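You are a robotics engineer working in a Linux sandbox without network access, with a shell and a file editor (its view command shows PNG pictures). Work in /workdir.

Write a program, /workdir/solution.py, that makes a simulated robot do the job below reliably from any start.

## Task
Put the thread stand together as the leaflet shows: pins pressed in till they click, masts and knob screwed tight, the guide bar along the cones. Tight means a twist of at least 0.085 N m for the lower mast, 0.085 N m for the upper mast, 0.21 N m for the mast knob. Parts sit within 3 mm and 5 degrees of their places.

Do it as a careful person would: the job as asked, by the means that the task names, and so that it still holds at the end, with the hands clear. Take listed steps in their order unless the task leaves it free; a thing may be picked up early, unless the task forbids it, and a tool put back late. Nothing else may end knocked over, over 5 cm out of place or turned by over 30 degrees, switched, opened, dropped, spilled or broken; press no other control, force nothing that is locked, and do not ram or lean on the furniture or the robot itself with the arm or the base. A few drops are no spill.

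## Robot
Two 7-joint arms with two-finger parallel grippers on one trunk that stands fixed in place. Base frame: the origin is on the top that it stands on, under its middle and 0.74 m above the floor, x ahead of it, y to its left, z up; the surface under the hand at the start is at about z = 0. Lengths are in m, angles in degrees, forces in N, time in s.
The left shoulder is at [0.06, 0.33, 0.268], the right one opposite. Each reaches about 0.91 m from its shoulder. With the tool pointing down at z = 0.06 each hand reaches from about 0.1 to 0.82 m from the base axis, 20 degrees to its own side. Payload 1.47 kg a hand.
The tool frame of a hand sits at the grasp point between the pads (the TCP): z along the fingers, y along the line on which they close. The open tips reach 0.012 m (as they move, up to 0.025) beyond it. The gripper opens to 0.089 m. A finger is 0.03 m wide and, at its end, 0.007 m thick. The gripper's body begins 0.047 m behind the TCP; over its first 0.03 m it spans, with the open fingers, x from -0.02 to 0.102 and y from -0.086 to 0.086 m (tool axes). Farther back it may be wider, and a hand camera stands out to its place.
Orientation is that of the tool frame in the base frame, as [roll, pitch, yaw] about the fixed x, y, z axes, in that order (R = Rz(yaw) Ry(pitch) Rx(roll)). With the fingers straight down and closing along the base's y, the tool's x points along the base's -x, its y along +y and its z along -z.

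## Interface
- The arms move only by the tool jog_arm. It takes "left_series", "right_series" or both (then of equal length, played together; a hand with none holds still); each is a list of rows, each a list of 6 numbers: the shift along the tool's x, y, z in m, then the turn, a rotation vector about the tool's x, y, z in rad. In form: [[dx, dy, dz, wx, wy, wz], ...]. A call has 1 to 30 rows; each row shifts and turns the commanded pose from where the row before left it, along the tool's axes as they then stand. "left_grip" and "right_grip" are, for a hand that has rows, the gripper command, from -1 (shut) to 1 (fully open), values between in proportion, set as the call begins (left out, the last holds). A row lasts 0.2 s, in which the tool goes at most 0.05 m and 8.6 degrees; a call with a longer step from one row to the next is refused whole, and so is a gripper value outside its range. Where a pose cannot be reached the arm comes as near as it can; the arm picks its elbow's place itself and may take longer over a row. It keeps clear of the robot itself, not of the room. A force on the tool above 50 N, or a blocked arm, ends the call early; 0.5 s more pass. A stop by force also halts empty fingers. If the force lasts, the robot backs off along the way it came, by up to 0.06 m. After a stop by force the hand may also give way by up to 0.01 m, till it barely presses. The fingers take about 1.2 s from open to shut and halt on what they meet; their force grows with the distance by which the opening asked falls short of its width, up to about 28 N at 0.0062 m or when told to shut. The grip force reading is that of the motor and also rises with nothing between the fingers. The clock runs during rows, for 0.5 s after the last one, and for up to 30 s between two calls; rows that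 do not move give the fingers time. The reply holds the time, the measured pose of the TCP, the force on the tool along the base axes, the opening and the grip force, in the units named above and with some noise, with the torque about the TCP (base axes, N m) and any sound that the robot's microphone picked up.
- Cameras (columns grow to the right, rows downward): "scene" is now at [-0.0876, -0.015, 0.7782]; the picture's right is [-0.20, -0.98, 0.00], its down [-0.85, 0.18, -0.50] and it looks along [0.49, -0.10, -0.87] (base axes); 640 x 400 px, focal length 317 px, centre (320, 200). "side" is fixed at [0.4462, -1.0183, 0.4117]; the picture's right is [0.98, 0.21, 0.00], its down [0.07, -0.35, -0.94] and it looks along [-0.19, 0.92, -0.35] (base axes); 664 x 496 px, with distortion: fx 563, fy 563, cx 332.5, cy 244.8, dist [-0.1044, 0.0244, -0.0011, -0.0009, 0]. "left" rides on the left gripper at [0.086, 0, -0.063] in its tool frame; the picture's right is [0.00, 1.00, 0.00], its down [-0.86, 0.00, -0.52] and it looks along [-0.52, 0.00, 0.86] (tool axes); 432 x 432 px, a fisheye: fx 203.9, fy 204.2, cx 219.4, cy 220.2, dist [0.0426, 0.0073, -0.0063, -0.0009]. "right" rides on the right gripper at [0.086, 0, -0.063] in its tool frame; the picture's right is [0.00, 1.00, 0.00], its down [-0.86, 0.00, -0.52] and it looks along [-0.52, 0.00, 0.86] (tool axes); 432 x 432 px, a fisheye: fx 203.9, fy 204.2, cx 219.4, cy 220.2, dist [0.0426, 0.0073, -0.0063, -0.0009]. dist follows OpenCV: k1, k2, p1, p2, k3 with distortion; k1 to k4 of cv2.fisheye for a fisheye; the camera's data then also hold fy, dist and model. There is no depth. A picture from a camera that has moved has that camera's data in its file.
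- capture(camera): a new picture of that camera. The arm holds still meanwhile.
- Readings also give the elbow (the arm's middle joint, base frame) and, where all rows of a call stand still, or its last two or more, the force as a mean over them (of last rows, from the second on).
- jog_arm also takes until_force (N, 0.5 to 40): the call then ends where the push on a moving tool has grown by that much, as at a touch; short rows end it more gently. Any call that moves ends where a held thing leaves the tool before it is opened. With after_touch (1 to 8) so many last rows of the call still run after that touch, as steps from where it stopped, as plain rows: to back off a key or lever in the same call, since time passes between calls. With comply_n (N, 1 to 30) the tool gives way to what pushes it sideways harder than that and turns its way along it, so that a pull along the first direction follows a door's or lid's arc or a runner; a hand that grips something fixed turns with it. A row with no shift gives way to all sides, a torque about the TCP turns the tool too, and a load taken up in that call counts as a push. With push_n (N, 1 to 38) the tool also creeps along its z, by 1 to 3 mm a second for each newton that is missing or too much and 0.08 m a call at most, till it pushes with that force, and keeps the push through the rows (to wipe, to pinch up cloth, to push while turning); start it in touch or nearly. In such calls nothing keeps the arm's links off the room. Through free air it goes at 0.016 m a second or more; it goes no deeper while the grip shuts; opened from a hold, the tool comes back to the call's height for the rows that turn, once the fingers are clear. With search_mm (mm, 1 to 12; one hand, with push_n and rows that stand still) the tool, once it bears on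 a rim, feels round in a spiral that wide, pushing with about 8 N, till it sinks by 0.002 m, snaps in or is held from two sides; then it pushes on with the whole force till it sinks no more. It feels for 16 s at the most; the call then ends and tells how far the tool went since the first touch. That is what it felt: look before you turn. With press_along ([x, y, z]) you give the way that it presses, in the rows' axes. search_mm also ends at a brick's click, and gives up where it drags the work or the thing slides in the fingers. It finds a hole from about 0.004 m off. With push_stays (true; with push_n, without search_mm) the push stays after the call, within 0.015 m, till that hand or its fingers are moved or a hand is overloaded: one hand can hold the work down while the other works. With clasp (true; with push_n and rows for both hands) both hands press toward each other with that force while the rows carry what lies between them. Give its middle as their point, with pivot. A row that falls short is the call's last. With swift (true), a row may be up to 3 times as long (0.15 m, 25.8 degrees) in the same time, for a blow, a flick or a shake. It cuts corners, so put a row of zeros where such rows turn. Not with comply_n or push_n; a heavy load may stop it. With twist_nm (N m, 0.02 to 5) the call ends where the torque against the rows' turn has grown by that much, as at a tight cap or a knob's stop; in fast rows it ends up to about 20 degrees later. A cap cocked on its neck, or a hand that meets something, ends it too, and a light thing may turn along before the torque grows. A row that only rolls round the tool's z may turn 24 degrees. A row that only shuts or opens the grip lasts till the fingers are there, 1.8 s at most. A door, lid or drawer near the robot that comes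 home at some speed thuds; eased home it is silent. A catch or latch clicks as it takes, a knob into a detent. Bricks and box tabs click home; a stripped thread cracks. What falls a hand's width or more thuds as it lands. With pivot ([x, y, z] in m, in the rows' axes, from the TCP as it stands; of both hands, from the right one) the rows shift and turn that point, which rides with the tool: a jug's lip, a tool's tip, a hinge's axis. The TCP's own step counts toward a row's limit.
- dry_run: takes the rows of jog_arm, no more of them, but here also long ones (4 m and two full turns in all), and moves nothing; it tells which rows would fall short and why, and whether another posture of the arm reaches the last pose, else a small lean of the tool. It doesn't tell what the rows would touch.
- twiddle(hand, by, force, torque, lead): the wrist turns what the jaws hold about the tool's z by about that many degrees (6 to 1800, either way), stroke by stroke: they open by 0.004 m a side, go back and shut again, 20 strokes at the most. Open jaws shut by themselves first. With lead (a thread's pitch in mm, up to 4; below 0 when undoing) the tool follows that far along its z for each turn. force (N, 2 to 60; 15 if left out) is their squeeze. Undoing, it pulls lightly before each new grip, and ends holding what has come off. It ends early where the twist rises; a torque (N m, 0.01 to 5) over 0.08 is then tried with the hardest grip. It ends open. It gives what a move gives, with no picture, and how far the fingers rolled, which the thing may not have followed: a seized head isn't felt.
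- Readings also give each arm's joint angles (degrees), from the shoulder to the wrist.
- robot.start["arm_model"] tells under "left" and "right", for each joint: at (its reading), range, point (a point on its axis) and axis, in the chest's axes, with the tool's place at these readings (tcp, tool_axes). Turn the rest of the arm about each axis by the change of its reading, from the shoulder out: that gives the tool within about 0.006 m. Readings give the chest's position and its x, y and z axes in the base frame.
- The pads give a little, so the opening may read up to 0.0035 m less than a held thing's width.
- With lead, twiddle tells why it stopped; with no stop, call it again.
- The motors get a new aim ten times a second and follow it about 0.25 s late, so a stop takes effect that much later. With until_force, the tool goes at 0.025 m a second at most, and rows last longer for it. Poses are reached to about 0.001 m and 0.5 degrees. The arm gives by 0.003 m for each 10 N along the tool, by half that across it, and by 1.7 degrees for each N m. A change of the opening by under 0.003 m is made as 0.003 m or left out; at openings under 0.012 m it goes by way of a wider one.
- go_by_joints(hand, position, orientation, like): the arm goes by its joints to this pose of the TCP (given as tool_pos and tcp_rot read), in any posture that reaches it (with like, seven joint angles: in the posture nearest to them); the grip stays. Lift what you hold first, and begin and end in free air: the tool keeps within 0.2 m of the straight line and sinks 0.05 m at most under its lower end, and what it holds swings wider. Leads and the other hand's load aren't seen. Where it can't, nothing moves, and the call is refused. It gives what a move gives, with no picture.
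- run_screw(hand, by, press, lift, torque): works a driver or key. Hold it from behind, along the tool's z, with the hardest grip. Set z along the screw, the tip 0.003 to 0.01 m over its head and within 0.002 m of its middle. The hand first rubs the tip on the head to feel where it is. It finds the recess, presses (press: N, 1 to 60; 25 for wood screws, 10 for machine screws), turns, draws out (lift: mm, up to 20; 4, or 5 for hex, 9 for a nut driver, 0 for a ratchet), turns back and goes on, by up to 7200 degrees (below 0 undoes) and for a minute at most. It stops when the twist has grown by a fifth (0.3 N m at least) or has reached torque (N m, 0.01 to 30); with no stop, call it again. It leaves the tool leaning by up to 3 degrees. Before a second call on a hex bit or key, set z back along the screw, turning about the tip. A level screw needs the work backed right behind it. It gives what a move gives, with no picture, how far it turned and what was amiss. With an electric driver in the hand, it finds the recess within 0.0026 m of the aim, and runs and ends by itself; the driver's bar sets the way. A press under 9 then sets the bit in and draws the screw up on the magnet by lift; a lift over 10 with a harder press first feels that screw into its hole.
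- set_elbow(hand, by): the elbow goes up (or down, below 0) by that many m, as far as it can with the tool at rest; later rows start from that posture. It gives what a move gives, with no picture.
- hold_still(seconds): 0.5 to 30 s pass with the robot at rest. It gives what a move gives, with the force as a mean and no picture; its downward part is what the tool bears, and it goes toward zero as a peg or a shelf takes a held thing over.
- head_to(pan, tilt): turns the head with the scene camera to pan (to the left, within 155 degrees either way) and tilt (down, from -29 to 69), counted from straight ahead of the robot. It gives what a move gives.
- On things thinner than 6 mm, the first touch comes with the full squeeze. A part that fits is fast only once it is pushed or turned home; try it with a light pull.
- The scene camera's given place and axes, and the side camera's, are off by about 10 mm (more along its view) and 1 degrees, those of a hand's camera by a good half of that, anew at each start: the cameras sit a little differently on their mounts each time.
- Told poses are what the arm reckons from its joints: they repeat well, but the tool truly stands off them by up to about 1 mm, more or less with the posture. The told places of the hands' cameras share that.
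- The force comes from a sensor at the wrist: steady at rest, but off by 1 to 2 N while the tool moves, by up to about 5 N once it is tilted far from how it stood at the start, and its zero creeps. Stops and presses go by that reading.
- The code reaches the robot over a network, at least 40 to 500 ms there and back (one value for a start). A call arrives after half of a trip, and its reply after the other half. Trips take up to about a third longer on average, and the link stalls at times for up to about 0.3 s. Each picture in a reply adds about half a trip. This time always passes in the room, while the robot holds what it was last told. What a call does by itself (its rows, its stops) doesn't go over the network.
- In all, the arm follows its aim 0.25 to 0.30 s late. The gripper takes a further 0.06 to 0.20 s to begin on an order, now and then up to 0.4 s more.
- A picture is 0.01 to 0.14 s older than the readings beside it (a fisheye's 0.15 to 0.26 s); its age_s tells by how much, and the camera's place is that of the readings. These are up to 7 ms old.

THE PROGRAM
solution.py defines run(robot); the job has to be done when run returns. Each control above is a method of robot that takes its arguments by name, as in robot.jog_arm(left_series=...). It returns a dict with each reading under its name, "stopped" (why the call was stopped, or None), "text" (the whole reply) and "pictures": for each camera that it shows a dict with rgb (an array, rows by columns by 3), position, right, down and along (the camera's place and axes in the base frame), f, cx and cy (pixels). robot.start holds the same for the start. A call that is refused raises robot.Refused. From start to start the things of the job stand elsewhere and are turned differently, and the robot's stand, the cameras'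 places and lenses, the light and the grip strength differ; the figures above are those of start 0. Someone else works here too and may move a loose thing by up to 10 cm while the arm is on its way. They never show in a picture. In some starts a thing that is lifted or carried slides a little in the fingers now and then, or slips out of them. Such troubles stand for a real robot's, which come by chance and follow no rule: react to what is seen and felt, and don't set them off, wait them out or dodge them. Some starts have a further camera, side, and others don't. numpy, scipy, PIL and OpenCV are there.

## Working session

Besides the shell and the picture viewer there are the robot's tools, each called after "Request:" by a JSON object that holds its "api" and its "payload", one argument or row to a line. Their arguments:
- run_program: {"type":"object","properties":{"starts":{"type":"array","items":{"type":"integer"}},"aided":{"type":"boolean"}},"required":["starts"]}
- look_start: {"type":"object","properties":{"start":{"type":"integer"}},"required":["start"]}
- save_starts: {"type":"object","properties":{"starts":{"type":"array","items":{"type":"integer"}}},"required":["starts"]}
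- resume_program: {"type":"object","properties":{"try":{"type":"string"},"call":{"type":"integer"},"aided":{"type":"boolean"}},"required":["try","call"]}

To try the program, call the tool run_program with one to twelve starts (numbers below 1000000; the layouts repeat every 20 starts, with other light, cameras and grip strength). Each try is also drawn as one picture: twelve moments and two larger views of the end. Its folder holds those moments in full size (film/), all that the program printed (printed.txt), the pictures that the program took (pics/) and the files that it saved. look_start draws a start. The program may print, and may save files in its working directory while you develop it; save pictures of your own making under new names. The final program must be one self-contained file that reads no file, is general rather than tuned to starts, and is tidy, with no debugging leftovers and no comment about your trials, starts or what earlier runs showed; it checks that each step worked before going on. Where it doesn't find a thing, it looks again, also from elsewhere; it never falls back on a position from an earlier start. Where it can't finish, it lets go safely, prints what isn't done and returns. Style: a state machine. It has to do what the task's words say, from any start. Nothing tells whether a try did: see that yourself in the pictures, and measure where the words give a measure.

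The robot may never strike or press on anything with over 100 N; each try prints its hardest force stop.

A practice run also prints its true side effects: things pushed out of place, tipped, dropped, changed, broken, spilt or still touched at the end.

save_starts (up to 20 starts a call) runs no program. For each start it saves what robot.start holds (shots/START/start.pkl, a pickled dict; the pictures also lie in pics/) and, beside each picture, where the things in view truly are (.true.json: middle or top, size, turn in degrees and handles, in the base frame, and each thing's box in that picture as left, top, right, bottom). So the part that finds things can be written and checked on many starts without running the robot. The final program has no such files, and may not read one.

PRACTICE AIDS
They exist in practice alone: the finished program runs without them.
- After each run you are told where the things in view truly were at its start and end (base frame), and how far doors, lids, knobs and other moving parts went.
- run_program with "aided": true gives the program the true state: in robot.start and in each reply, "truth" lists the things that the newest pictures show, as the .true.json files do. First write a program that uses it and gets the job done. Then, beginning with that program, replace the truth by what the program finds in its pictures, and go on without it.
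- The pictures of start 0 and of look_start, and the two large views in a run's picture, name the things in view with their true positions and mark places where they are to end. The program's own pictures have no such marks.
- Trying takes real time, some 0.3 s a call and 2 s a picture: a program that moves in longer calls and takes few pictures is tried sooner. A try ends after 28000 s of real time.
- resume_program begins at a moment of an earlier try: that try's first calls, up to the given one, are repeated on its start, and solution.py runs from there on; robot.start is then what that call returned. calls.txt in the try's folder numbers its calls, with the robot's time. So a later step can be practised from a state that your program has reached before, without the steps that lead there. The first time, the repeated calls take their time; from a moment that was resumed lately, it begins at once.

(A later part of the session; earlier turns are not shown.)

```bash
cd /workdir && ls src dev bak && wc -l src/*
```

```text
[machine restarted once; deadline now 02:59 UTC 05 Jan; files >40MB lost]
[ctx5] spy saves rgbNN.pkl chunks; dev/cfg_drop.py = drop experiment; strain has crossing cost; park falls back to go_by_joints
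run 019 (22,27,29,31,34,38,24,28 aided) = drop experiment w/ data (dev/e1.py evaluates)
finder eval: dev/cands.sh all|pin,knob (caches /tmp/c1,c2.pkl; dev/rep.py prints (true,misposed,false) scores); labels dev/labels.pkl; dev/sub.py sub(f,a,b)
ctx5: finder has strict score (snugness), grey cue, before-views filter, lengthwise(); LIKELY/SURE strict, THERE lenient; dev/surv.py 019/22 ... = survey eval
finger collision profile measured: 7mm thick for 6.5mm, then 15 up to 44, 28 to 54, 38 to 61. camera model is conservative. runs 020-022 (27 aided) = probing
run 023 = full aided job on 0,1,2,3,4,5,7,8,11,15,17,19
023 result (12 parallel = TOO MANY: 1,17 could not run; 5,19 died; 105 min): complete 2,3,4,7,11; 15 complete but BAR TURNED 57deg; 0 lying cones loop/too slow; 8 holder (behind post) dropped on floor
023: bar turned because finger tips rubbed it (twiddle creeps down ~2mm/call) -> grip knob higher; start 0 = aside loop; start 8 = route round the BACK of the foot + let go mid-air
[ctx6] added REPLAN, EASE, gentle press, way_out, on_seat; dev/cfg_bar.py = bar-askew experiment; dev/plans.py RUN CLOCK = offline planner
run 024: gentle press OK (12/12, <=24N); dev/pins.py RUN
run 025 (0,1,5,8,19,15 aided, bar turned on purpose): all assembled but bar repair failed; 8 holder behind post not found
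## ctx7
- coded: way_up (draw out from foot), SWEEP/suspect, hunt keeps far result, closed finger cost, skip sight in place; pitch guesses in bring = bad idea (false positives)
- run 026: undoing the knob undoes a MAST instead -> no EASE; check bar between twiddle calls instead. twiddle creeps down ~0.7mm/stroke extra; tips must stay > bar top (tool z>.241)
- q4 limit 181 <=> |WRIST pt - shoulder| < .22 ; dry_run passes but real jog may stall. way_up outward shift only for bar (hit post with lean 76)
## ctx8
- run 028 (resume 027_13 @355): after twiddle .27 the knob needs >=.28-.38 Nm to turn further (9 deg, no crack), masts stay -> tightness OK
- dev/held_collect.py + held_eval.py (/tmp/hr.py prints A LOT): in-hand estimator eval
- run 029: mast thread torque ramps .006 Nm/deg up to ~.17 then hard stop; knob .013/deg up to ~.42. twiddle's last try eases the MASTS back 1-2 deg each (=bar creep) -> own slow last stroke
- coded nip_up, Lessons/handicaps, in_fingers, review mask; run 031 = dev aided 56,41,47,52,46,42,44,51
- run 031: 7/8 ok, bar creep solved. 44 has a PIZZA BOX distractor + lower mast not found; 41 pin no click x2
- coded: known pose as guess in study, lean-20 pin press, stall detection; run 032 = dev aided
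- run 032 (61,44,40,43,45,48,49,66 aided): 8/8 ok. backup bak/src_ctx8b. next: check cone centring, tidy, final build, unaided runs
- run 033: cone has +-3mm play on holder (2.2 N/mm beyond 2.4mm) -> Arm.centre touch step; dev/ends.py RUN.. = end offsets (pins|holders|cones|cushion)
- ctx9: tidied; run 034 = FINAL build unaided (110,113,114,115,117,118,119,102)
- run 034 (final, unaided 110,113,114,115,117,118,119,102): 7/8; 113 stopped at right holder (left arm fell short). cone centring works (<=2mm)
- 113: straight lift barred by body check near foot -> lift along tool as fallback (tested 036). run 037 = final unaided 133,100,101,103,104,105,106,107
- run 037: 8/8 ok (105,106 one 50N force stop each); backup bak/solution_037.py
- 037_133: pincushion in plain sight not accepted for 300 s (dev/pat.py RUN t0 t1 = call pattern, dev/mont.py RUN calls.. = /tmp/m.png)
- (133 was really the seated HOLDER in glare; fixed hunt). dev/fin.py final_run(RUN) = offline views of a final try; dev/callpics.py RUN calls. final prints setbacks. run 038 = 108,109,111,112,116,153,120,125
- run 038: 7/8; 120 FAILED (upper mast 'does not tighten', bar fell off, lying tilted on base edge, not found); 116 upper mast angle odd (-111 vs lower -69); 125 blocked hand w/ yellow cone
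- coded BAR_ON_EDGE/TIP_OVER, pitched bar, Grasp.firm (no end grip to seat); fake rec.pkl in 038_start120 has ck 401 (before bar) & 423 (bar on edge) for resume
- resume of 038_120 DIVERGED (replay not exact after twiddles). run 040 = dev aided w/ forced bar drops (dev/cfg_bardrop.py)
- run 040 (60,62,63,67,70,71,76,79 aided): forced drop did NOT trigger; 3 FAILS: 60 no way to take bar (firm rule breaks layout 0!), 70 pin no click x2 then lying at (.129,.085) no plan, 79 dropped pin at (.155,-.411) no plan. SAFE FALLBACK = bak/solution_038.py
bak:
solution_034.py
solution_037.py
solution_038.py
src_034
src_037
src_038
src_ctx5a
src_ctx6a
src_ctx7a
src_ctx8a
src_ctx8b

dev:
arm0.py
build.sh
cal.pkl
callpics.py
cam.py
cands.py
cands.sh
cfg.py
cfg_bar.py
cfg_bar2.py
cfg_bardrop.py
cfg_drop.py
cfg_plain.py
e1.py
e2.py
ends.py
exp_collect.py
exp_lift.py
exp_play.py
exp_twist.py
feats.py
fin.py
held_collect.py
held_eval.py
k1.py
k2.py
k3.py
label.py
labels.pkl
lg.sh
lib0.py
load.py
mont.py
off.py
pat.py
pins.py
plans.py
rep.py
sets.py
spy.py
stats.py
sub.py
surv.py

src:
00_head.py
10_geometry.py
15_solids.py
20_view.py
25_base.py
30_parts.py
35_find.py
40_arm.py
45_plan.py
50_cell.py
60_job.py
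   24 src/00_head.py
   89 src/10_geometry.py
   43 src/15_solids.py
  138 src/20_view.py
   78 src/25_base.py
  185 src/30_parts.py
  236 src/35_find.py
  278 src/40_arm.py
  306 src/45_plan.py
  297 src/50_cell.py
  388 src/60_job.py
 2062 total
```

```bash
cd /workdir && cat src/45_plan*
```

```text
# ---------------------------------------------------------------- planning grasps

STAND = Kind("stud and ring", None, (Drum((20, 7), (33, 7), at=STUD), Drum((20, 44), (28, 44), at=RING)))
COLUMN = Kind("column", None, (Drum((0, 130), (20, 130)), Drum((20, 105), (300, 105))))
POST = Kind("head post", None, (Drum((0, 100), (700, 100), at=(-0.01, 0)), Box((-115, 75), (-32, 32), (88, 108))))
SWEEP = Kind("room in which the guide bar turns", None, (Drum((-18, 210), (8, 210)),))
EASEL = Kind("leaflet", None, (Box((-210, 210), (-120, 0), (0, 306)),))
UNSEEN = Kind("what has not been seen yet", None, (Box((-1000, 1000), (-1000, 1000), (0, 270)),))
RACK = Kind("pin rack", None, (Box((-35, 35), (-16, 16), (-10, 12)),))
RESTS = Kind("bar rests", None, (Box((-64, -52), (-21, 21), (-10, 0)), Box((52, 64), (-21, 21), (-10, 0))))
HOVER = 0.04  # a carried part waits this far over what takes it, in case it has slid
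LEAFLET_GIVE = 0.006  # the leaflet slides away from a finger that grazes it


def clearance(points, obstacles, most=0.05):
    """The least distance of the points from the obstacles, if under `most`."""
    least = most
    for thing in obstacles:
        near = points[np.sum((points - thing.centre) ** 2, axis=1) < (thing.kind.size + least) ** 2]
        if len(near):
            least = min(least, float(thing.distance(near).min()) + LEAFLET_GIVE * (thing.kind is EASEL))
    return least


@dataclass(eq=False)
class Step:
    """One step of the leaflet.  Heights are those of the part's foot over the table."""
    name: str
    kind: Kind
    place: np.ndarray  # in the base's frame
    meets: float  # where the part first meets what takes it
    rests: float  # where it rests once it is put on
    home: float  # where it ends, after pressing or screwing
    grips: list  # (x, z) in mm: points of the part for the middle of the pads
    torque: float = 0.0  # the least twist that counts as tight
    rolled: float = 0.0  # how far it has been screwed since it was put on
    part: Thing = None  # once the step is done

    @property
    def needs_force(self):
        return self.home < self.rests

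    @property
    def most_lean(self):
        """How far the tool may lean on the part while it fastens it."""
        return 25 if self.kind is PIN else 10

    @property
    def slack(self):
        """How much higher than expected the part may seem to rest; a mast can slide in the fingers unseen."""
        return 0.04 if self.kind.thin else min(0.005, 0.6 * (self.meets - self.rests))

    def seat(self, base, height):
        return base @ frame(flat(self.place) + Z * height)

    def holds(self, thing, base):
        """Whether a thing stands in this place, though perhaps not home or askew."""
        foot = apply(inverse(self.seat(base, self.rests)), thing.pose[:3, 3])
        return gap(foot, 0 * Z) < 0.004 and self.home - self.rests - 0.006 < foot[2] < 0.005 and thing.tilt < 8


def skew(thing, base):
    """The least turn that would set a long thing along the base."""
    return 0.0 if thing.kind.round else wrap(2 * (bearing(base[:3, 0]) - bearing(thing.pose[:3, 0]))) / 2


def leaflet_steps():
    holes = list(zip(("left", "middle", "right"), HOLES))
    return ([Step(f"{side} pin", PIN, hole, 0.020, 0.018, 0.008, [(0, 37)]) for side, hole in holes]
            + [Step(f"{side} holder", HOLDER, hole, 0.093, 0.023, 0.023, [(0, 27), (0, 33)]) for side, hole in holes]
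            + [Step("pincushion", CUSHION, RING, 0.028, 0.020, 0.020, [(0, 31), (0, 25)]),
               Step("lower mast", LOWER_MAST, STUD, 0.033, 0.024, 0.020, [(0, 72), (0, 86)], torque=0.085)]
            + [Step(kind.name, kind, hole, 0.093, 0.026, 0.026, [(0, 58), (0, 72)]) for kind, hole in zip(CONES, HOLES)]
            + [Step("upper mast", UPPER_MAST, STUD, 0.138, 0.125, 0.120, [(0, 58), (0, 70)], torque=0.085),
               Step("guide bar", BAR, STUD, 0.223, 0.205, 0.205, [(x, 11) for x in (0, 28, -28, 36, -36, 86, -86)]),
               Step("knob", KNOB, STUD, 0.223, 0.219, 0.213, [(0, 24), (0, 12)], torque=0.21)])


@dataclass
class Grasp:
    """A way to hold a part."""
    pose: np.ndarray  # of the tool at the part
    hold: np.ndarray  # of the part in the tool frame
    width: float
    opening: float
    backoff: float  # along the tool, from where the finger tips are well clear of the part
    cost: float

    @property
    def lean(self):
        return between(self.hold[:3, 2], -Z)

    @property
    def firm(self):
        """Whether the part can be pushed on without swinging in the fingers."""
        return self.lean < 95 and gap(inverse(self.hold)[:3, 3], 0 * Z) < 0.055

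    def before(self, pose):
        return pose @ frame(-Z * self.backoff)

    def load(self, kind):
        """The points of the held part in the tool frame, also as it hangs after a slide."""
        part = apply(self.hold, kind.skin[::7])
        return np.vstack([part, part + 0.02 * Z])


def grasp_at(part, rotation, point, supports):
    """The deepest grasp with the tool turned so and its pads aimed at a point of the part, or None."""
    kind = part.kind
    aim = apply(part.pose, point)
    local = (apply(part.pose, kind.skin) - aim) @ rotation
    lane = local[np.abs(local[:, 0]) < 0.016]
    width = 2 * np.abs(lane[np.abs(lane[:, 2]) < 0.017, 1]).max()
    opening = min(OPEN, width + 0.018)
    pads = np.vstack([gripper_points(width), gripper_points(opening)])
    pads = pads[pads[:, 2] > -0.02]
    pose = frame(aim - rotation[:, 2] * (tip_reach(width) - 0.018), rotation)
    for _ in range(2):
        pose = pose @ frame(Z * max(0.0, sunk(apply(pose, pads), supports) + 0.0015) / rotation[2, 2])
    hold = inverse(pose) @ part.pose
    local = apply(hold, kind.skin)
    lane = local[np.abs(local[:, 0]) < 0.016]
    between_pads = lane[np.abs(lane[:, 2] - tip_reach(width) + 0.019) < 0.018]
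    if not len(between_pads) or np.abs(between_pads[:, 1]).max() < 0.45 * width - 0.001:
        return None
    width = 2 * np.abs(between_pads[:, 1]).max()
    bearing_points = between_pads[np.abs(between_pads[:, 1]) > width / 2 - 0.001]
    bite = min(tip_reach(width) - bearing_points[:, 2].min(), 0.018)
    if bite < 0.003 or part.distance(apply(pose, gripper_points(width + 0.004))).min() < 0.001:
        return None
    backoff = tip_reach(opening) - lane[:, 2].min() + 0.03
    return Grasp(pose, hold, width, opening, backoff, 1.5 * (1 - bite / 0.018) ** 2 + 30 * abs(point[0]))


def grasps(step, part, supports, most_lean):
    """Ways to take the part, with the jaws closing across its axis and the tool leaning along it."""
    leans = [lean for lean in (0, 20, 35, 50, 62, 76, 90, 120, 135, 150, 180) if lean <= most_lean]
    sides = range(0, 360, 15 if part.kind.round else 180)
    level = swing(part.pose[:3, 2], Z)
    spin = turn(Z, bearing(part.pose[:3, 2]) - bearing(level @ part.pose[:3, 0])) if part.lying else np.eye(3)
    for lean, about, (rank, (x, z)) in itertools.product({*leans, *np.negative(leans)}, sides, enumerate(step.grips)):
        rotation = part.pose[:3, :3] @ spin @ turn(Z, about) @ turn(Y, lean) @ DOWN
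        slant = between(rotation[:, 2], -Z)
        if slant < 66 and abs(rotation[2, 1]) < 0.55:
            grasp = grasp_at(part, rotation, np.array([x, 0, z]) / 1000, supports)
            if grasp:
                grasp.cost += (slant / 45) ** 2 + 0.3 * (lean != 0) + rank * (1.0 if step.torque and not lean else 0.1)
                grasp.cost += 6 * abs(rotation[2, 1]) * part.lying
                yield grasp


def crowding(grasp, pose, obstacles, supports):
    """The cost of bringing the tool to a pose along its axis; infinite if it would touch something."""
    hand = gripper_points(grasp.opening)
    if max(sunk(apply(pose, hand), supports), sunk(apply(pose, hand[hand[:, 2] < -0.04]), supports) + 0.007) > 0:
        return np.inf
    sweep = np.vstack([hand - Z * back for back in np.linspace(0, grasp.backoff, 4)])
    sweep = np.vstack([apply(pose, sweep), apply(shifted(pose, 0.04 * Z), hand), apply(shifted(pose, 0.08 * Z), hand)])
    room = clearance(sweep, obstacles, 0.014)
    return np.inf if room < 0.001 else 3.0 * (1 - room / 0.014) ** 2


def set_downs(grasp, kind, spot):
    """(tilt, tool pose) for the ways to stand or lay a held part on a level spot."""
    lean = np.degrees(np.arctan2(-grasp.hold[0, 2], -grasp.hold[2, 2]))
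    lying = [side * kind.lies_at for side in (-1, 1) if kind.round]
    for tilt in [0] * (kind is not PIN) + lying:
        slant = wrap(lean + tilt)
        for yaw in range(0, 360, 30) if abs(slant) < 66 else ():
            pose = frame(rotation=turn(Z, yaw) @ turn(Y, slant) @ DOWN)
            part = Thing(kind, pose @ grasp.hold)
            lowest = min(part.bottom, apply(pose, gripper_points(grasp.opening))[:, 2].min() - 0.001)
            if part.bottom - lowest < 0.006 * (tilt != 0) + 1e-6:
                yield abs(tilt), shifted(pose, spot - flat(part.centre) - Z * lowest)


def strain(arm, pose):
    """How awkward a pose is for an arm."""
    wrist = apply(pose, WRIST)
    near, far = gap(wrist, arm.foot), gap(pose[:3, 3], arm.foot)
    inward = max(0.0, (far - near) / WRIST[2]) * ramp(near, 0.45, 0.7)
    across = min(gap(point, arm.foot * [1, -1, 1]) for point in (wrist, pose[:3, 3]))
    stretch = np.linalg.norm(wrist - arm.shoulder)
    excesses = [(abs(arm.roll(pose)) - 70) / 55, (0.24 - near) / 0.05, (near - 0.45) / 0.2, (0.2 - far) / 0.06,
                (0.29 - across) / 0.05, (0.232 - stretch) / 0.016, (0.19 - gap(wrist, POST.middle)) / 0.04]
    return float(np.sum(np.maximum(excesses, 0.0) ** 2)) + 3 * inward + 5 * (stretch < FOLDED)


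def alike(a, b):
    """Whether two tool poses are much the same."""
    return np.linalg.norm(a[:3, 3] - b[:3, 3]) < 0.04 and np.sum(a[:3, :3] * b[:3, :3]) > 2.89


@dataclass
class Plan:
    """Which arm takes a part, how, and where its tool goes with it."""
    arm: Arm
    grasp: Grasp
    place: np.ndarray = None
    to_seat: bool = True  # else the part is only set down where it is easier to take


@dataclass
class Lessons:
    """What has been learnt in the course of a step."""
    fumbled: list = field(default_factory=list)  # the arm, each time that the part did not go home
    ruled_out: list = field(default_factory=list)  # (arm, tool pose) that proved out of reach
    set_downs: int = 0
    setbacks: int = 0


class Planner:
    """Finds the cheapest plan for a part.  Each test is made only once a plan is the cheapest left."""

    def __init__(self, table, step, part, lessons):
        self.table, self.step, self.part = table, step, part
        self.fumbled, self.ruled_out = lessons.fumbled, list(lessons.ruled_out)
        self.obstacles = table.obstacles(but=part)
        self.in_place = step.holds(part, table.base)
        self.detour = 5.0 + 3.0 * lessons.set_downs if lessons.set_downs < 6 else np.inf  # the cost of one more
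        self.queue, self.count = [], itertools.count()

    def offer(self, cost, test, plan):
        if cost < np.inf:
            heapq.heappush(self.queue, (cost, next(self.count), test, plan))

    def from_table(self):
        table, step = self.table, self.step
        over_seat = step.seat(table.base, step.rests + 0.04)[:3, 3]
        regrasp = min(strain(arm, arm.facing(over_seat, 0)) for arm in table.arms)  # to fasten it from above
        for grasp in grasps(step, self.part, table.supports, step.most_lean if self.in_place else 180):
            cost = grasp.cost + step.needs_force * (3.0 * (grasp.lean > 10) + regrasp * (grasp.lean > step.most_lean))
            for arm in table.arms:
                reluctance = 2.5 * self.fumbled.count(arm) + 1.5 * (arm not in table.out)
                self.offer(cost + reluctance + strain(arm, grasp.pose), self.take, Plan(arm, grasp))
        return self.best()

    def from_hand(self, arm, grasp):
        self.offer_ends(0.0, Plan(arm, grasp))
        self.offer(30.0, self.reach, Plan(arm, grasp, grasp.pose, to_seat=False))
        return self.best()

    def best(self):
        while self.queue and len(self.ruled_out) < 250:
            cost, _, test, plan = heapq.heappop(self.queue)
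            poses = [pose for pose in (plan.grasp.pose, plan.place) if pose is not None]
            if not any(arm is plan.arm and alike(pose, old) for arm, old in self.ruled_out for pose in poses):
                if test(cost, plan):
                    return plan
        raise Setback(f"there is no way to take the {self.part.kind.name}")

    def take(self, cost, plan):
        cost += crowding(plan.grasp, plan.grasp.pose, self.obstacles, self.table.supports)
        cost += 4.0 * (clearance(apply(plan.grasp.pose, gripper_points(plan.grasp.width)), self.obstacles) < 0.002)
        if self.in_place:
            trued = self.part.pose @ frame(rotation=turn(Z, skew(self.part, self.table.base)))
            self.offer(cost, self.reach, replace(plan, place=trued @ inverse(plan.grasp.hold)))
        elif self.part.kind is BAR_ON_EDGE:
            pushed = shifted(plan.grasp.pose, 0.011 * Z) @ frame(0.02 * Y)
            self.offer_place(cost, replace(plan, place=pushed, to_seat=False))
        else:
            self.offer_ends(cost, plan)

    def offer_ends(self, cost, plan):
        self.offer(cost + self.detour, self.aside, plan)
        if plan.grasp.firm:
            self.offer(cost, self.seat, plan)

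    def offer_place(self, cost, plan):
        arm = plan.arm
        cost += (between(plan.place[:3, 2], -Z) / 45) ** 2 + abs(arm.roll(plan.place) - arm.roll(plan.grasp.pose)) / 400
        self.offer(cost + strain(arm, plan.place), self.put, plan)

    def seat(self, cost, plan):
        seat = self.step.seat(self.table.base, self.step.rests)
        for yaw in range(0, 360, 15 if self.part.kind.round else 180):
            self.offer_place(cost, replace(plan, place=seat @ frame(rotation=turn(Z, yaw)) @ inverse(plan.grasp.hold)))

    @cached_property
    def lay_bys(self):
        return self.table.lay_bys(self.part)

    def aside(self, cost, plan):
        for more, spot in self.lay_bys:
            for tilt, place in set_downs(plan.grasp, self.part.kind, spot):
                if tilt < self.part.tilt - 45 or tilt < self.part.tilt + 45 and gap(spot, self.part.centre) > 0.06:
                    top, feet = (place @ plan.grasp.hold)[:3, 2], [arm.foot for arm in self.table.arms]
                    awkward = min(between(top, flat(foot - spot)) + 200 * gap(foot, spot) for foot in feet)
                    later = (tilt > 0) * (self.detour - 1 + awkward / 100)
                    self.offer_place(cost + more + later, replace(plan, place=place, to_seat=False))

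    def put(self, cost, plan):
        self.offer(cost + crowding(plan.grasp, plan.place, self.obstacles, self.table.supports), self.reach, plan)

    def reach(self, cost, plan):
        table, arm, grasp = self.table, plan.arm, plan.grasp
        table.make_room(arm)
        there = [arm.pose] if arm.laden else table.free_way(arm, grasp.before(grasp.pose)) + [grasp.pose]
        over = shifted(plan.place, (HOVER + plan.to_seat * (self.step.meets - self.step.rests)) * Z)
        bulk = np.vstack([gripper_points(grasp.width), grasp.load(self.part.kind)])
        onward = [] if self.in_place else table.way(arm, there[-1], over, bulk, self.part)
        away = grasp.before(plan.place)
        if table.allows(arm, there + onward + [plan.place, away, shifted(away, 0.08 * Z)], self.part):
            return True
        self.ruled_out.append((arm, plan.place if arm.laden or table.allows(arm, there, self.part) else grasp.pose))
        return False
```

```bash
cd /workdir && cat src/60_job.py
```

```text
# ---------------------------------------------------------------- the job

class State(Enum):
    SURVEY = auto()  # calibrate the cameras and note where things are
    NEXT = auto()  # take up the leaflet's next step
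    FIND = auto()  # look for its part
    PLAN = auto()  # choose an arm, a grasp and a way to put the part down
    REPLAN = auto()  # choose another way for the part in the hand
    PICK = auto()  # take hold of the part
    TIP_OVER = auto()  # lay the bar flat that stands on its edge
    SET_DOWN = auto()  # where the part can be taken in a better way
    CARRY = auto()  # to over its seat
    LOCATE = auto()  # find the base anew
    FIT = auto()  # put the part on or in
    FASTEN = auto()  # press, screw or turn it home
    CHECK = auto()  # let go and look
    RECOVER = auto()  # after a setback
    REVIEW = auto()  # look over the finished stand
    STOP = auto()


class Job:
    TRIES = 10  # setbacks allowed in one step
    REPAIRS = 5  # times that a step may be taken up again
    MOST_SKEW = 3.0  # of the guide bar

    def __init__(self, robot):
        self.robot, self.table, self.steps = robot, Table(robot), leaflet_steps()
        self.step = self.arm = self.grasp = self.place = self.trouble = self.failed_in = None
        self.part = None  # the thing that the step is about
        self.last_seen = None  # where to look for it first
        self.to_seat = self.just_seen = self.base_located = self.reviewed = False
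        self.lessons, self.repairs = Lessons(), 0

    def run(self):
        state = State.SURVEY
        while state is not State.STOP:
            try:
                state = getattr(self, state.name.lower())()
            except (Setback, self.robot.Refused) as trouble:
                self.trouble, self.failed_in = trouble, self.failed_in if state is State.RECOVER else state
                self.lessons.setbacks += 1
                state = State.STOP if self.step is None or self.lessons.setbacks > self.TRIES else State.RECOVER
        self.finish()

    # -- the held part

    @property
    def holding(self):
        return self.arm is not None and self.arm.laden

    def held(self):
        return Thing(self.step.kind, self.arm.pose @ self.grasp.hold)

    def foot_height(self):
        return self.held().pose[2, 3]

    def over_seat(self, height):
        """The tool pose that has the held part upright over its seat, its foot at this height."""
        seat, part = self.step.seat(self.table.base, height), (self.place @ self.grasp.hold)[:3, :3]
        rotation = swing(part[:, 2], Z) @ part
        rotation = turn(Z, skew(Thing(self.step.kind, frame(rotation=rotation)), self.table.base)) @ rotation
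        return frame(seat[:3, 3], rotation) @ inverse(self.grasp.hold)

    def askew(self, thing):
        return abs(skew(thing, self.table.base)) > self.MOST_SKEW

    def gripped(self):
        return self.arm.opening > 0.55 * self.grasp.width

    def bring(self, goal):
        """Carries the part to a tool pose, and corrects the grasp by what the hand camera shows there."""
        table, arm = self.table, self.arm
        table.go(arm, table.way(arm, arm.pose, goal, arm.bulk, self.part))
        if not self.gripped():
            raise Setback("the part is not in the hand")
        view = arm.look()
        seen = in_fingers(self.held(), arm.pose, view)
        if seen.score > THERE:
            self.grasp.hold = inverse(arm.pose) @ seen.pose
        return view.without([self.held()])

    def lift(self):
        """Raises the part a little, unless it is fast; along the tool, where the robot's body bars the way up."""
        for way in (Z, self.arm.pose[:3, 2]):
            with suppress(OutOfReach):
                return self.arm.feel(shifted(self.arm.pose, 0.015 * way / way[2]), 10.0) < 0.008
        return False

    def let_go(self):
        self.arm.grip(self.grasp.opening)
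        self.arm.cargo = None
        self.arm.move(self.grasp.before(self.arm.pose), rest=2, exact=False)

    def forget_part(self):
        self.table.loose = [thing for thing in self.table.loose if thing is not self.part]

    def note_part(self, thing):
        self.forget_part()
        self.part, self.last_seen = thing, thing.centre
        self.table.loose.append(thing)

    def complete(self):
        self.forget_part()
        self.step.part = Thing(self.step.kind, self.step.seat(self.table.base, self.step.home))
        self.table.fitted.append(self.step.part)
        return State.NEXT

    def reopen(self, step):
        self.table.fitted.remove(step.part)
        self.table.suspect(step)
        step.part = None
        self.repairs += 1

    # -- the states

    def survey(self):
        self.table.survey()
        return State.NEXT

    def next(self):
        self.step = next((step for step in self.steps if not step.part), None)
        if not self.reviewed and (self.step is None or self.step.kind is BAR):
            return State.REVIEW
        if self.step is None or self.repairs > self.REPAIRS:
            self.trouble = "parts keep leaving their places"
            return State.STOP
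        self.lessons, self.just_seen = Lessons(), False
        seat = self.step.seat(self.table.base, 0.0)[:3, 3]
        known = [thing for thing in self.table.loose if thing.kind is self.step.kind]
        self.part = min(known, key=lambda thing: gap(thing.centre, seat) - thing.score, default=None)
        self.last_seen = self.part.centre if self.part else seat
        if self.part and self.part.tilt < 25 and self.part.kind is not KNOB:
            return State.PLAN
        return State.FIND

    def find(self):
        self.forget_part()
        thing = self.table.hunt(self.step, self.last_seen, self.part)
        self.table.suspected = []
        if thing is None:
            self.trouble = f"no {self.step.kind.name} is to be seen"
            return State.STOP
        self.note_part(thing)
        self.just_seen = True
        if self.step.holds(thing, self.table.base) and not self.step.needs_force and not self.askew(thing):
            return self.complete()
        return State.PLAN

    def plan(self):
        for arm in [arm for arm in self.table.out if arm.askew]:
            self.table.park(arm)
        plan = Planner(self.table, self.step, self.part, self.lessons).from_table()
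        self.arm, self.grasp, self.place, self.to_seat = plan.arm, plan.grasp, plan.place, plan.to_seat
        return State.TIP_OVER if self.part.kind is BAR_ON_EDGE else State.PICK

    def replan(self):
        arm = self.arm
        if self.failed_in is State.REPLAN:
            arm.move(shifted(arm.pose, (0.45 - arm.pose[2, 3]) * Z), exact=False)
            arm.straighten(arm.facing(arm.foot + 0.35 * X + 0.45 * Z, 0))
            self.lessons.ruled_out = []
        plan = Planner(self.table, self.step, self.part, self.lessons).from_hand(arm, self.grasp)
        self.place, self.to_seat = plan.place, plan.to_seat
        return State.CARRY if self.to_seat else State.SET_DOWN

    def sight(self):
        """The part's pose as the hand camera shows it just before the grasp."""
        part, view = self.part, self.arm.look()
        slide = np.array([0.004, 0.004, 0, 0, 0, 3.0 * (part.lying or not part.kind.round)])
        seen = refine(part, [view], slide, reaches=(5, 3, 2))
        if seen.score < THERE or gap(seen.centre, part.centre) > 0.006:
            if self.just_seen and seen.score > THERE / 2:
                return part.pose
            self.table.missed += [part] * self.just_seen
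            raise Setback("the part is not where it was")
        if part.views:
            seen = refine(settle(part, part.views + (view,), self.table.supports), [view], slide / 3, reaches=(3, 2))
        known, shown = part.pose[:3, :3], seen.pose[:3, :3]
        rotation = swing(known[:, 2], shown[:, 2]) @ known if part.kind.round else shown
        return frame(seen.centre, rotation) @ frame(-part.kind.middle)

    def pick(self):
        table, arm, grasp, self.reviewed = self.table, self.arm, self.grasp, False
        table.go(arm, table.free_way(arm, grasp.before(grasp.pose)), opening=grasp.opening)
        in_place = self.step.holds(self.part, table.base)
        pose = self.part.pose if in_place and self.just_seen else self.sight()
        grasp.pose = pose @ inverse(grasp.hold)
        too_deep = sunk(apply(grasp.pose, gripper_points(grasp.width)), table.supports) + 0.001
        grasp.pose = shifted(grasp.pose, Z * max(0.0, too_deep))
        arm.move(grasp.pose @ frame(Z * (0.022 - grasp.backoff)))
        if arm.feel(grasp.pose, 6.0) > 0.005:
            table.missed.append(self.part)
            raise Setback("something is in the fingers' way")
        grasp.hold = inverse(arm.pose) @ pose
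        arm.grip(0.0)
        if abs(arm.opening - grasp.width + 0.001) > 0.005:
            table.missed.append(self.part)
            self.let_go()
            raise Setback("the fingers did not close on the part")
        arm.cargo, arm.heard, self.base_located = grasp.load(self.step.kind), "", False
        if in_place:
            return State.FASTEN
        self.step.rolled = 0.0
        if not self.lift():
            table.missed.append(self.part)
            raise Setback("the part does not come up")
        return State.CARRY if self.to_seat else State.SET_DOWN

    def tip_over(self):
        table, arm, grasp = self.table, self.arm, self.grasp
        table.go(arm, table.free_way(arm, grasp.before(grasp.pose)), opening=grasp.opening)
        tips = apply(inverse(grasp.hold), tip_reach(grasp.opening) * Z)
        astride = shifted(self.sight() @ inverse(grasp.hold), (0.013 - tips[2]) * Z)
        arm.feel(astride, 4.0)
        arm.feel(astride @ frame(0.02 * Y), 6.0)
        table.missed.append(self.part)
        self.forget_part()
        self.part = None
        raise Setback("it stood on its edge and had to be tipped over")

    def set_down(self):
        self.bring(shifted(self.place, HOVER * Z))
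        left = self.arm.feel(shifted(self.place, -0.003 * Z), 3.0)
        if left > 0.007 and self.step.kind is PIN and not self.held().lying:
            self.arm.seek(4, 9)
        self.note_part(self.held())
        self.lessons.set_downs += 1
        self.let_go()
        return State.FIND

    def carry(self):
        for _ in range(3):
            view = self.bring(self.over_seat(self.step.meets + HOVER))
            if gap(self.held().pose[:3, 3], apply(self.table.base, self.step.place)) < 0.006:
                break
        return State.FIT if self.base_located or self.table.base_stands([view]) else State.LOCATE

    def locate(self):
        self.table.find_base(self.arm)
        self.base_located = True
        return State.CARRY

    def fit(self):
        arm, step = self.arm, self.step
        if step.kind is PIN:
            arm.feel(self.over_seat(step.meets - 0.003), 2.0)
            arm.seek(4, 15)
        else:
            entered = step.meets - 0.008
            for force in (3.0, 8.0):
                if self.foot_height() > max(entered, step.rests) + 0.0018:
                    arm.feel(self.over_seat(entered), force)
            if self.foot_height() > max(entered, step.rests) + 0.0018:
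                arm.seek(5, 9)
            arm.feel(self.over_seat(step.rests - 0.004), 6.0)
            if step.rests + step.slack < self.foot_height() < entered:
                arm.seek(5, 9)
            if self.foot_height() > step.rests + step.slack:
                raise Setback("the part does not go on")
        if not self.gripped():
            raise Setback("the part is not in the hand")
        if step.kind in CONES:
            arm.centre(CONE_PLAY)
        if not step.needs_force or step.kind is PIN and "snap" in arm.heard:
            return State.CHECK
        if self.grasp.lean < step.most_lean:
            return State.FASTEN
        self.note_part(Thing(step.kind, step.seat(self.table.base, step.rests)))
        self.just_seen = False
        self.let_go()
        return State.PLAN

    def press_home(self):
        """Presses ever harder till the click.  Failing that, fingers that rest on the collar tell the depth."""
        arm = self.arm
        for force in np.minimum(np.arange(12, 80, 4), 40):
            if "snap" not in arm.heard:
                arm.press(force)
        tips = arm.pose[2, 3] - tip_reach(arm.opening)
        arm.press(0)
        if not self.gripped() or "snap" not in arm.heard and abs(tips - self.step.home - PIN_COLLAR) > 0.002:
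            raise Setback("the pin did not click")
        return State.CHECK

    def screw_home(self):
        """Screws in short spells, between which the fingers, having worked their way down, are raised again."""
        arm, step, bar = self.arm, self.step, self.steps[-2]
        level = step.home + step.grips[0][1] / 1000 + 0.011
        arm.cargo, self.last_seen = None, apply(self.table.base, step.place)
        for _ in range(10):
            rolled, tight = arm.screw(750, step.torque + 0.06)
            step.rolled += rolled
            if tight and step.rolled > 0.6 * 360 * (step.rests - step.home) / PITCH:
                arm.nip_up(step.torque + 0.1)
                return State.CHECK
            if rolled < 90 and not tight:  # the wrist has no room to turn
                break
            raised = shifted(arm.pose, max(0.0, level - arm.pose[2, 3]) * Z)
            if bar.part:  # it can be set right only while the knob is loose
                arm.move(self.grasp.before(raised), rest=2)
                seen = self.table.on_seat(bar, [arm.look()])
                if seen.score > THERE and self.askew(seen):
                    self.note_part(Thing(step.kind, step.seat(self.table.base, step.home)))
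                    self.reopen(bar)
                    return State.NEXT
            arm.move(raised)
        raise Setback("the thread does not tighten")

    def turn_home(self):
        pivot, start = self.step.seat(self.table.base, 0.0), self.arm.pose
        angles = np.linspace(0, skew(self.held(), self.table.base), 20)
        self.arm.move(*(turned_about(pivot, Z, angle) @ start for angle in angles))
        return State.CHECK

    def fasten(self):
        if self.step.torque:
            return self.screw_home()
        return self.press_home() if self.step.needs_force else self.turn_home()

    def check(self):
        table, step = self.table, self.step
        self.let_go()
        self.last_seen = apply(table.base, step.place)
        if step.kind is not PIN:
            seen = table.on_seat(step, [self.arm.look()])
            if seen.score < THERE or not step.holds(seen, table.base) or self.askew(seen):
                raise Setback("the part is not in its place")
        return self.complete()

    def recover(self):
        print(f"Setback with the {self.step.name}: {self.trouble}")
        arm, barred = self.arm, isinstance(self.trouble, (OutOfReach, Overload))
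        if barred and self.failed_in in (State.PICK, State.TIP_OVER, State.SET_DOWN, State.CARRY):
            self.lessons.ruled_out.append((arm, self.place if self.holding else self.grasp.pose))
        if self.failed_in in (State.FIT, State.FASTEN) and not isinstance(self.trouble, Dropped):
            self.lessons.fumbled.append(arm)
        if self.failed_in is State.PLAN:  # the arms' postures may be to blame
            self.lessons.ruled_out, self.table.out = [], list(self.table.arms)
        in_hand = self.holding and self.gripped() and not isinstance(self.trouble, Dropped)
        raised = in_hand and self.lift()
        if in_hand and self.failed_in not in (State.PICK, State.FIT, State.FASTEN):
            return State.REPLAN
        if raised:
            if self.to_seat and not self.base_located and not barred:
                return State.LOCATE
            self.place, self.to_seat = self.grasp.pose, False
            return State.SET_DOWN
        if self.holding:
            self.forget_part()
            self.part, self.last_seen = None, arm.pose[:3, 3]
        if self.holding or self.failed_in in (State.PICK, State.TIP_OVER, State.FASTEN):
            self.let_go()
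        self.table.suspect(self.step)
        if self.failed_in in (State.FASTEN, State.CHECK):
            self.table.find_base(arm)
        return State.FIND

    def review(self):
        """Takes up again the steps whose parts are no longer in place."""
        table, self.reviewed = self.table, True
        views = table.views_of(table.base[:3, 3], 0.3)
        for step in [step for step in self.steps if step.part and step.kind in (CUSHION, *CONES, BAR) and views]:
            overhead = [thing for thing in table.fitted if thing.kind is BAR and thing is not step.part]
            seen = table.on_seat(step, [view.without(overhead) for view in views])
            if step.kind is not BAR and seen.score < THERE - 0.05:
                self.reopen(step)
            elif seen.score > THERE and abs(skew(seen, table.base)) > 5:
                step.part, self.trouble = None, "it is clamped askew"
                return State.STOP
        return State.NEXT

    def finish(self):
        """Puts down what is still held, takes the hands away and tells what is left to do."""
        try:
            if self.holding and self.gripped():
                self.arm.feel(shifted(self.arm.pose, -self.held().bottom * Z), 3.0)
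                self.let_go()
            for arm in list(self.table.out):
                self.table.park(arm)
        except (Setback, self.robot.Refused):
            pass
        left = [step.name for step in self.steps if not step.part]
        print(f"Not done: {', '.join(left)} ({self.trouble})" if left else "The thread stand is together.")


def run(robot):
    Job(robot).run()
```

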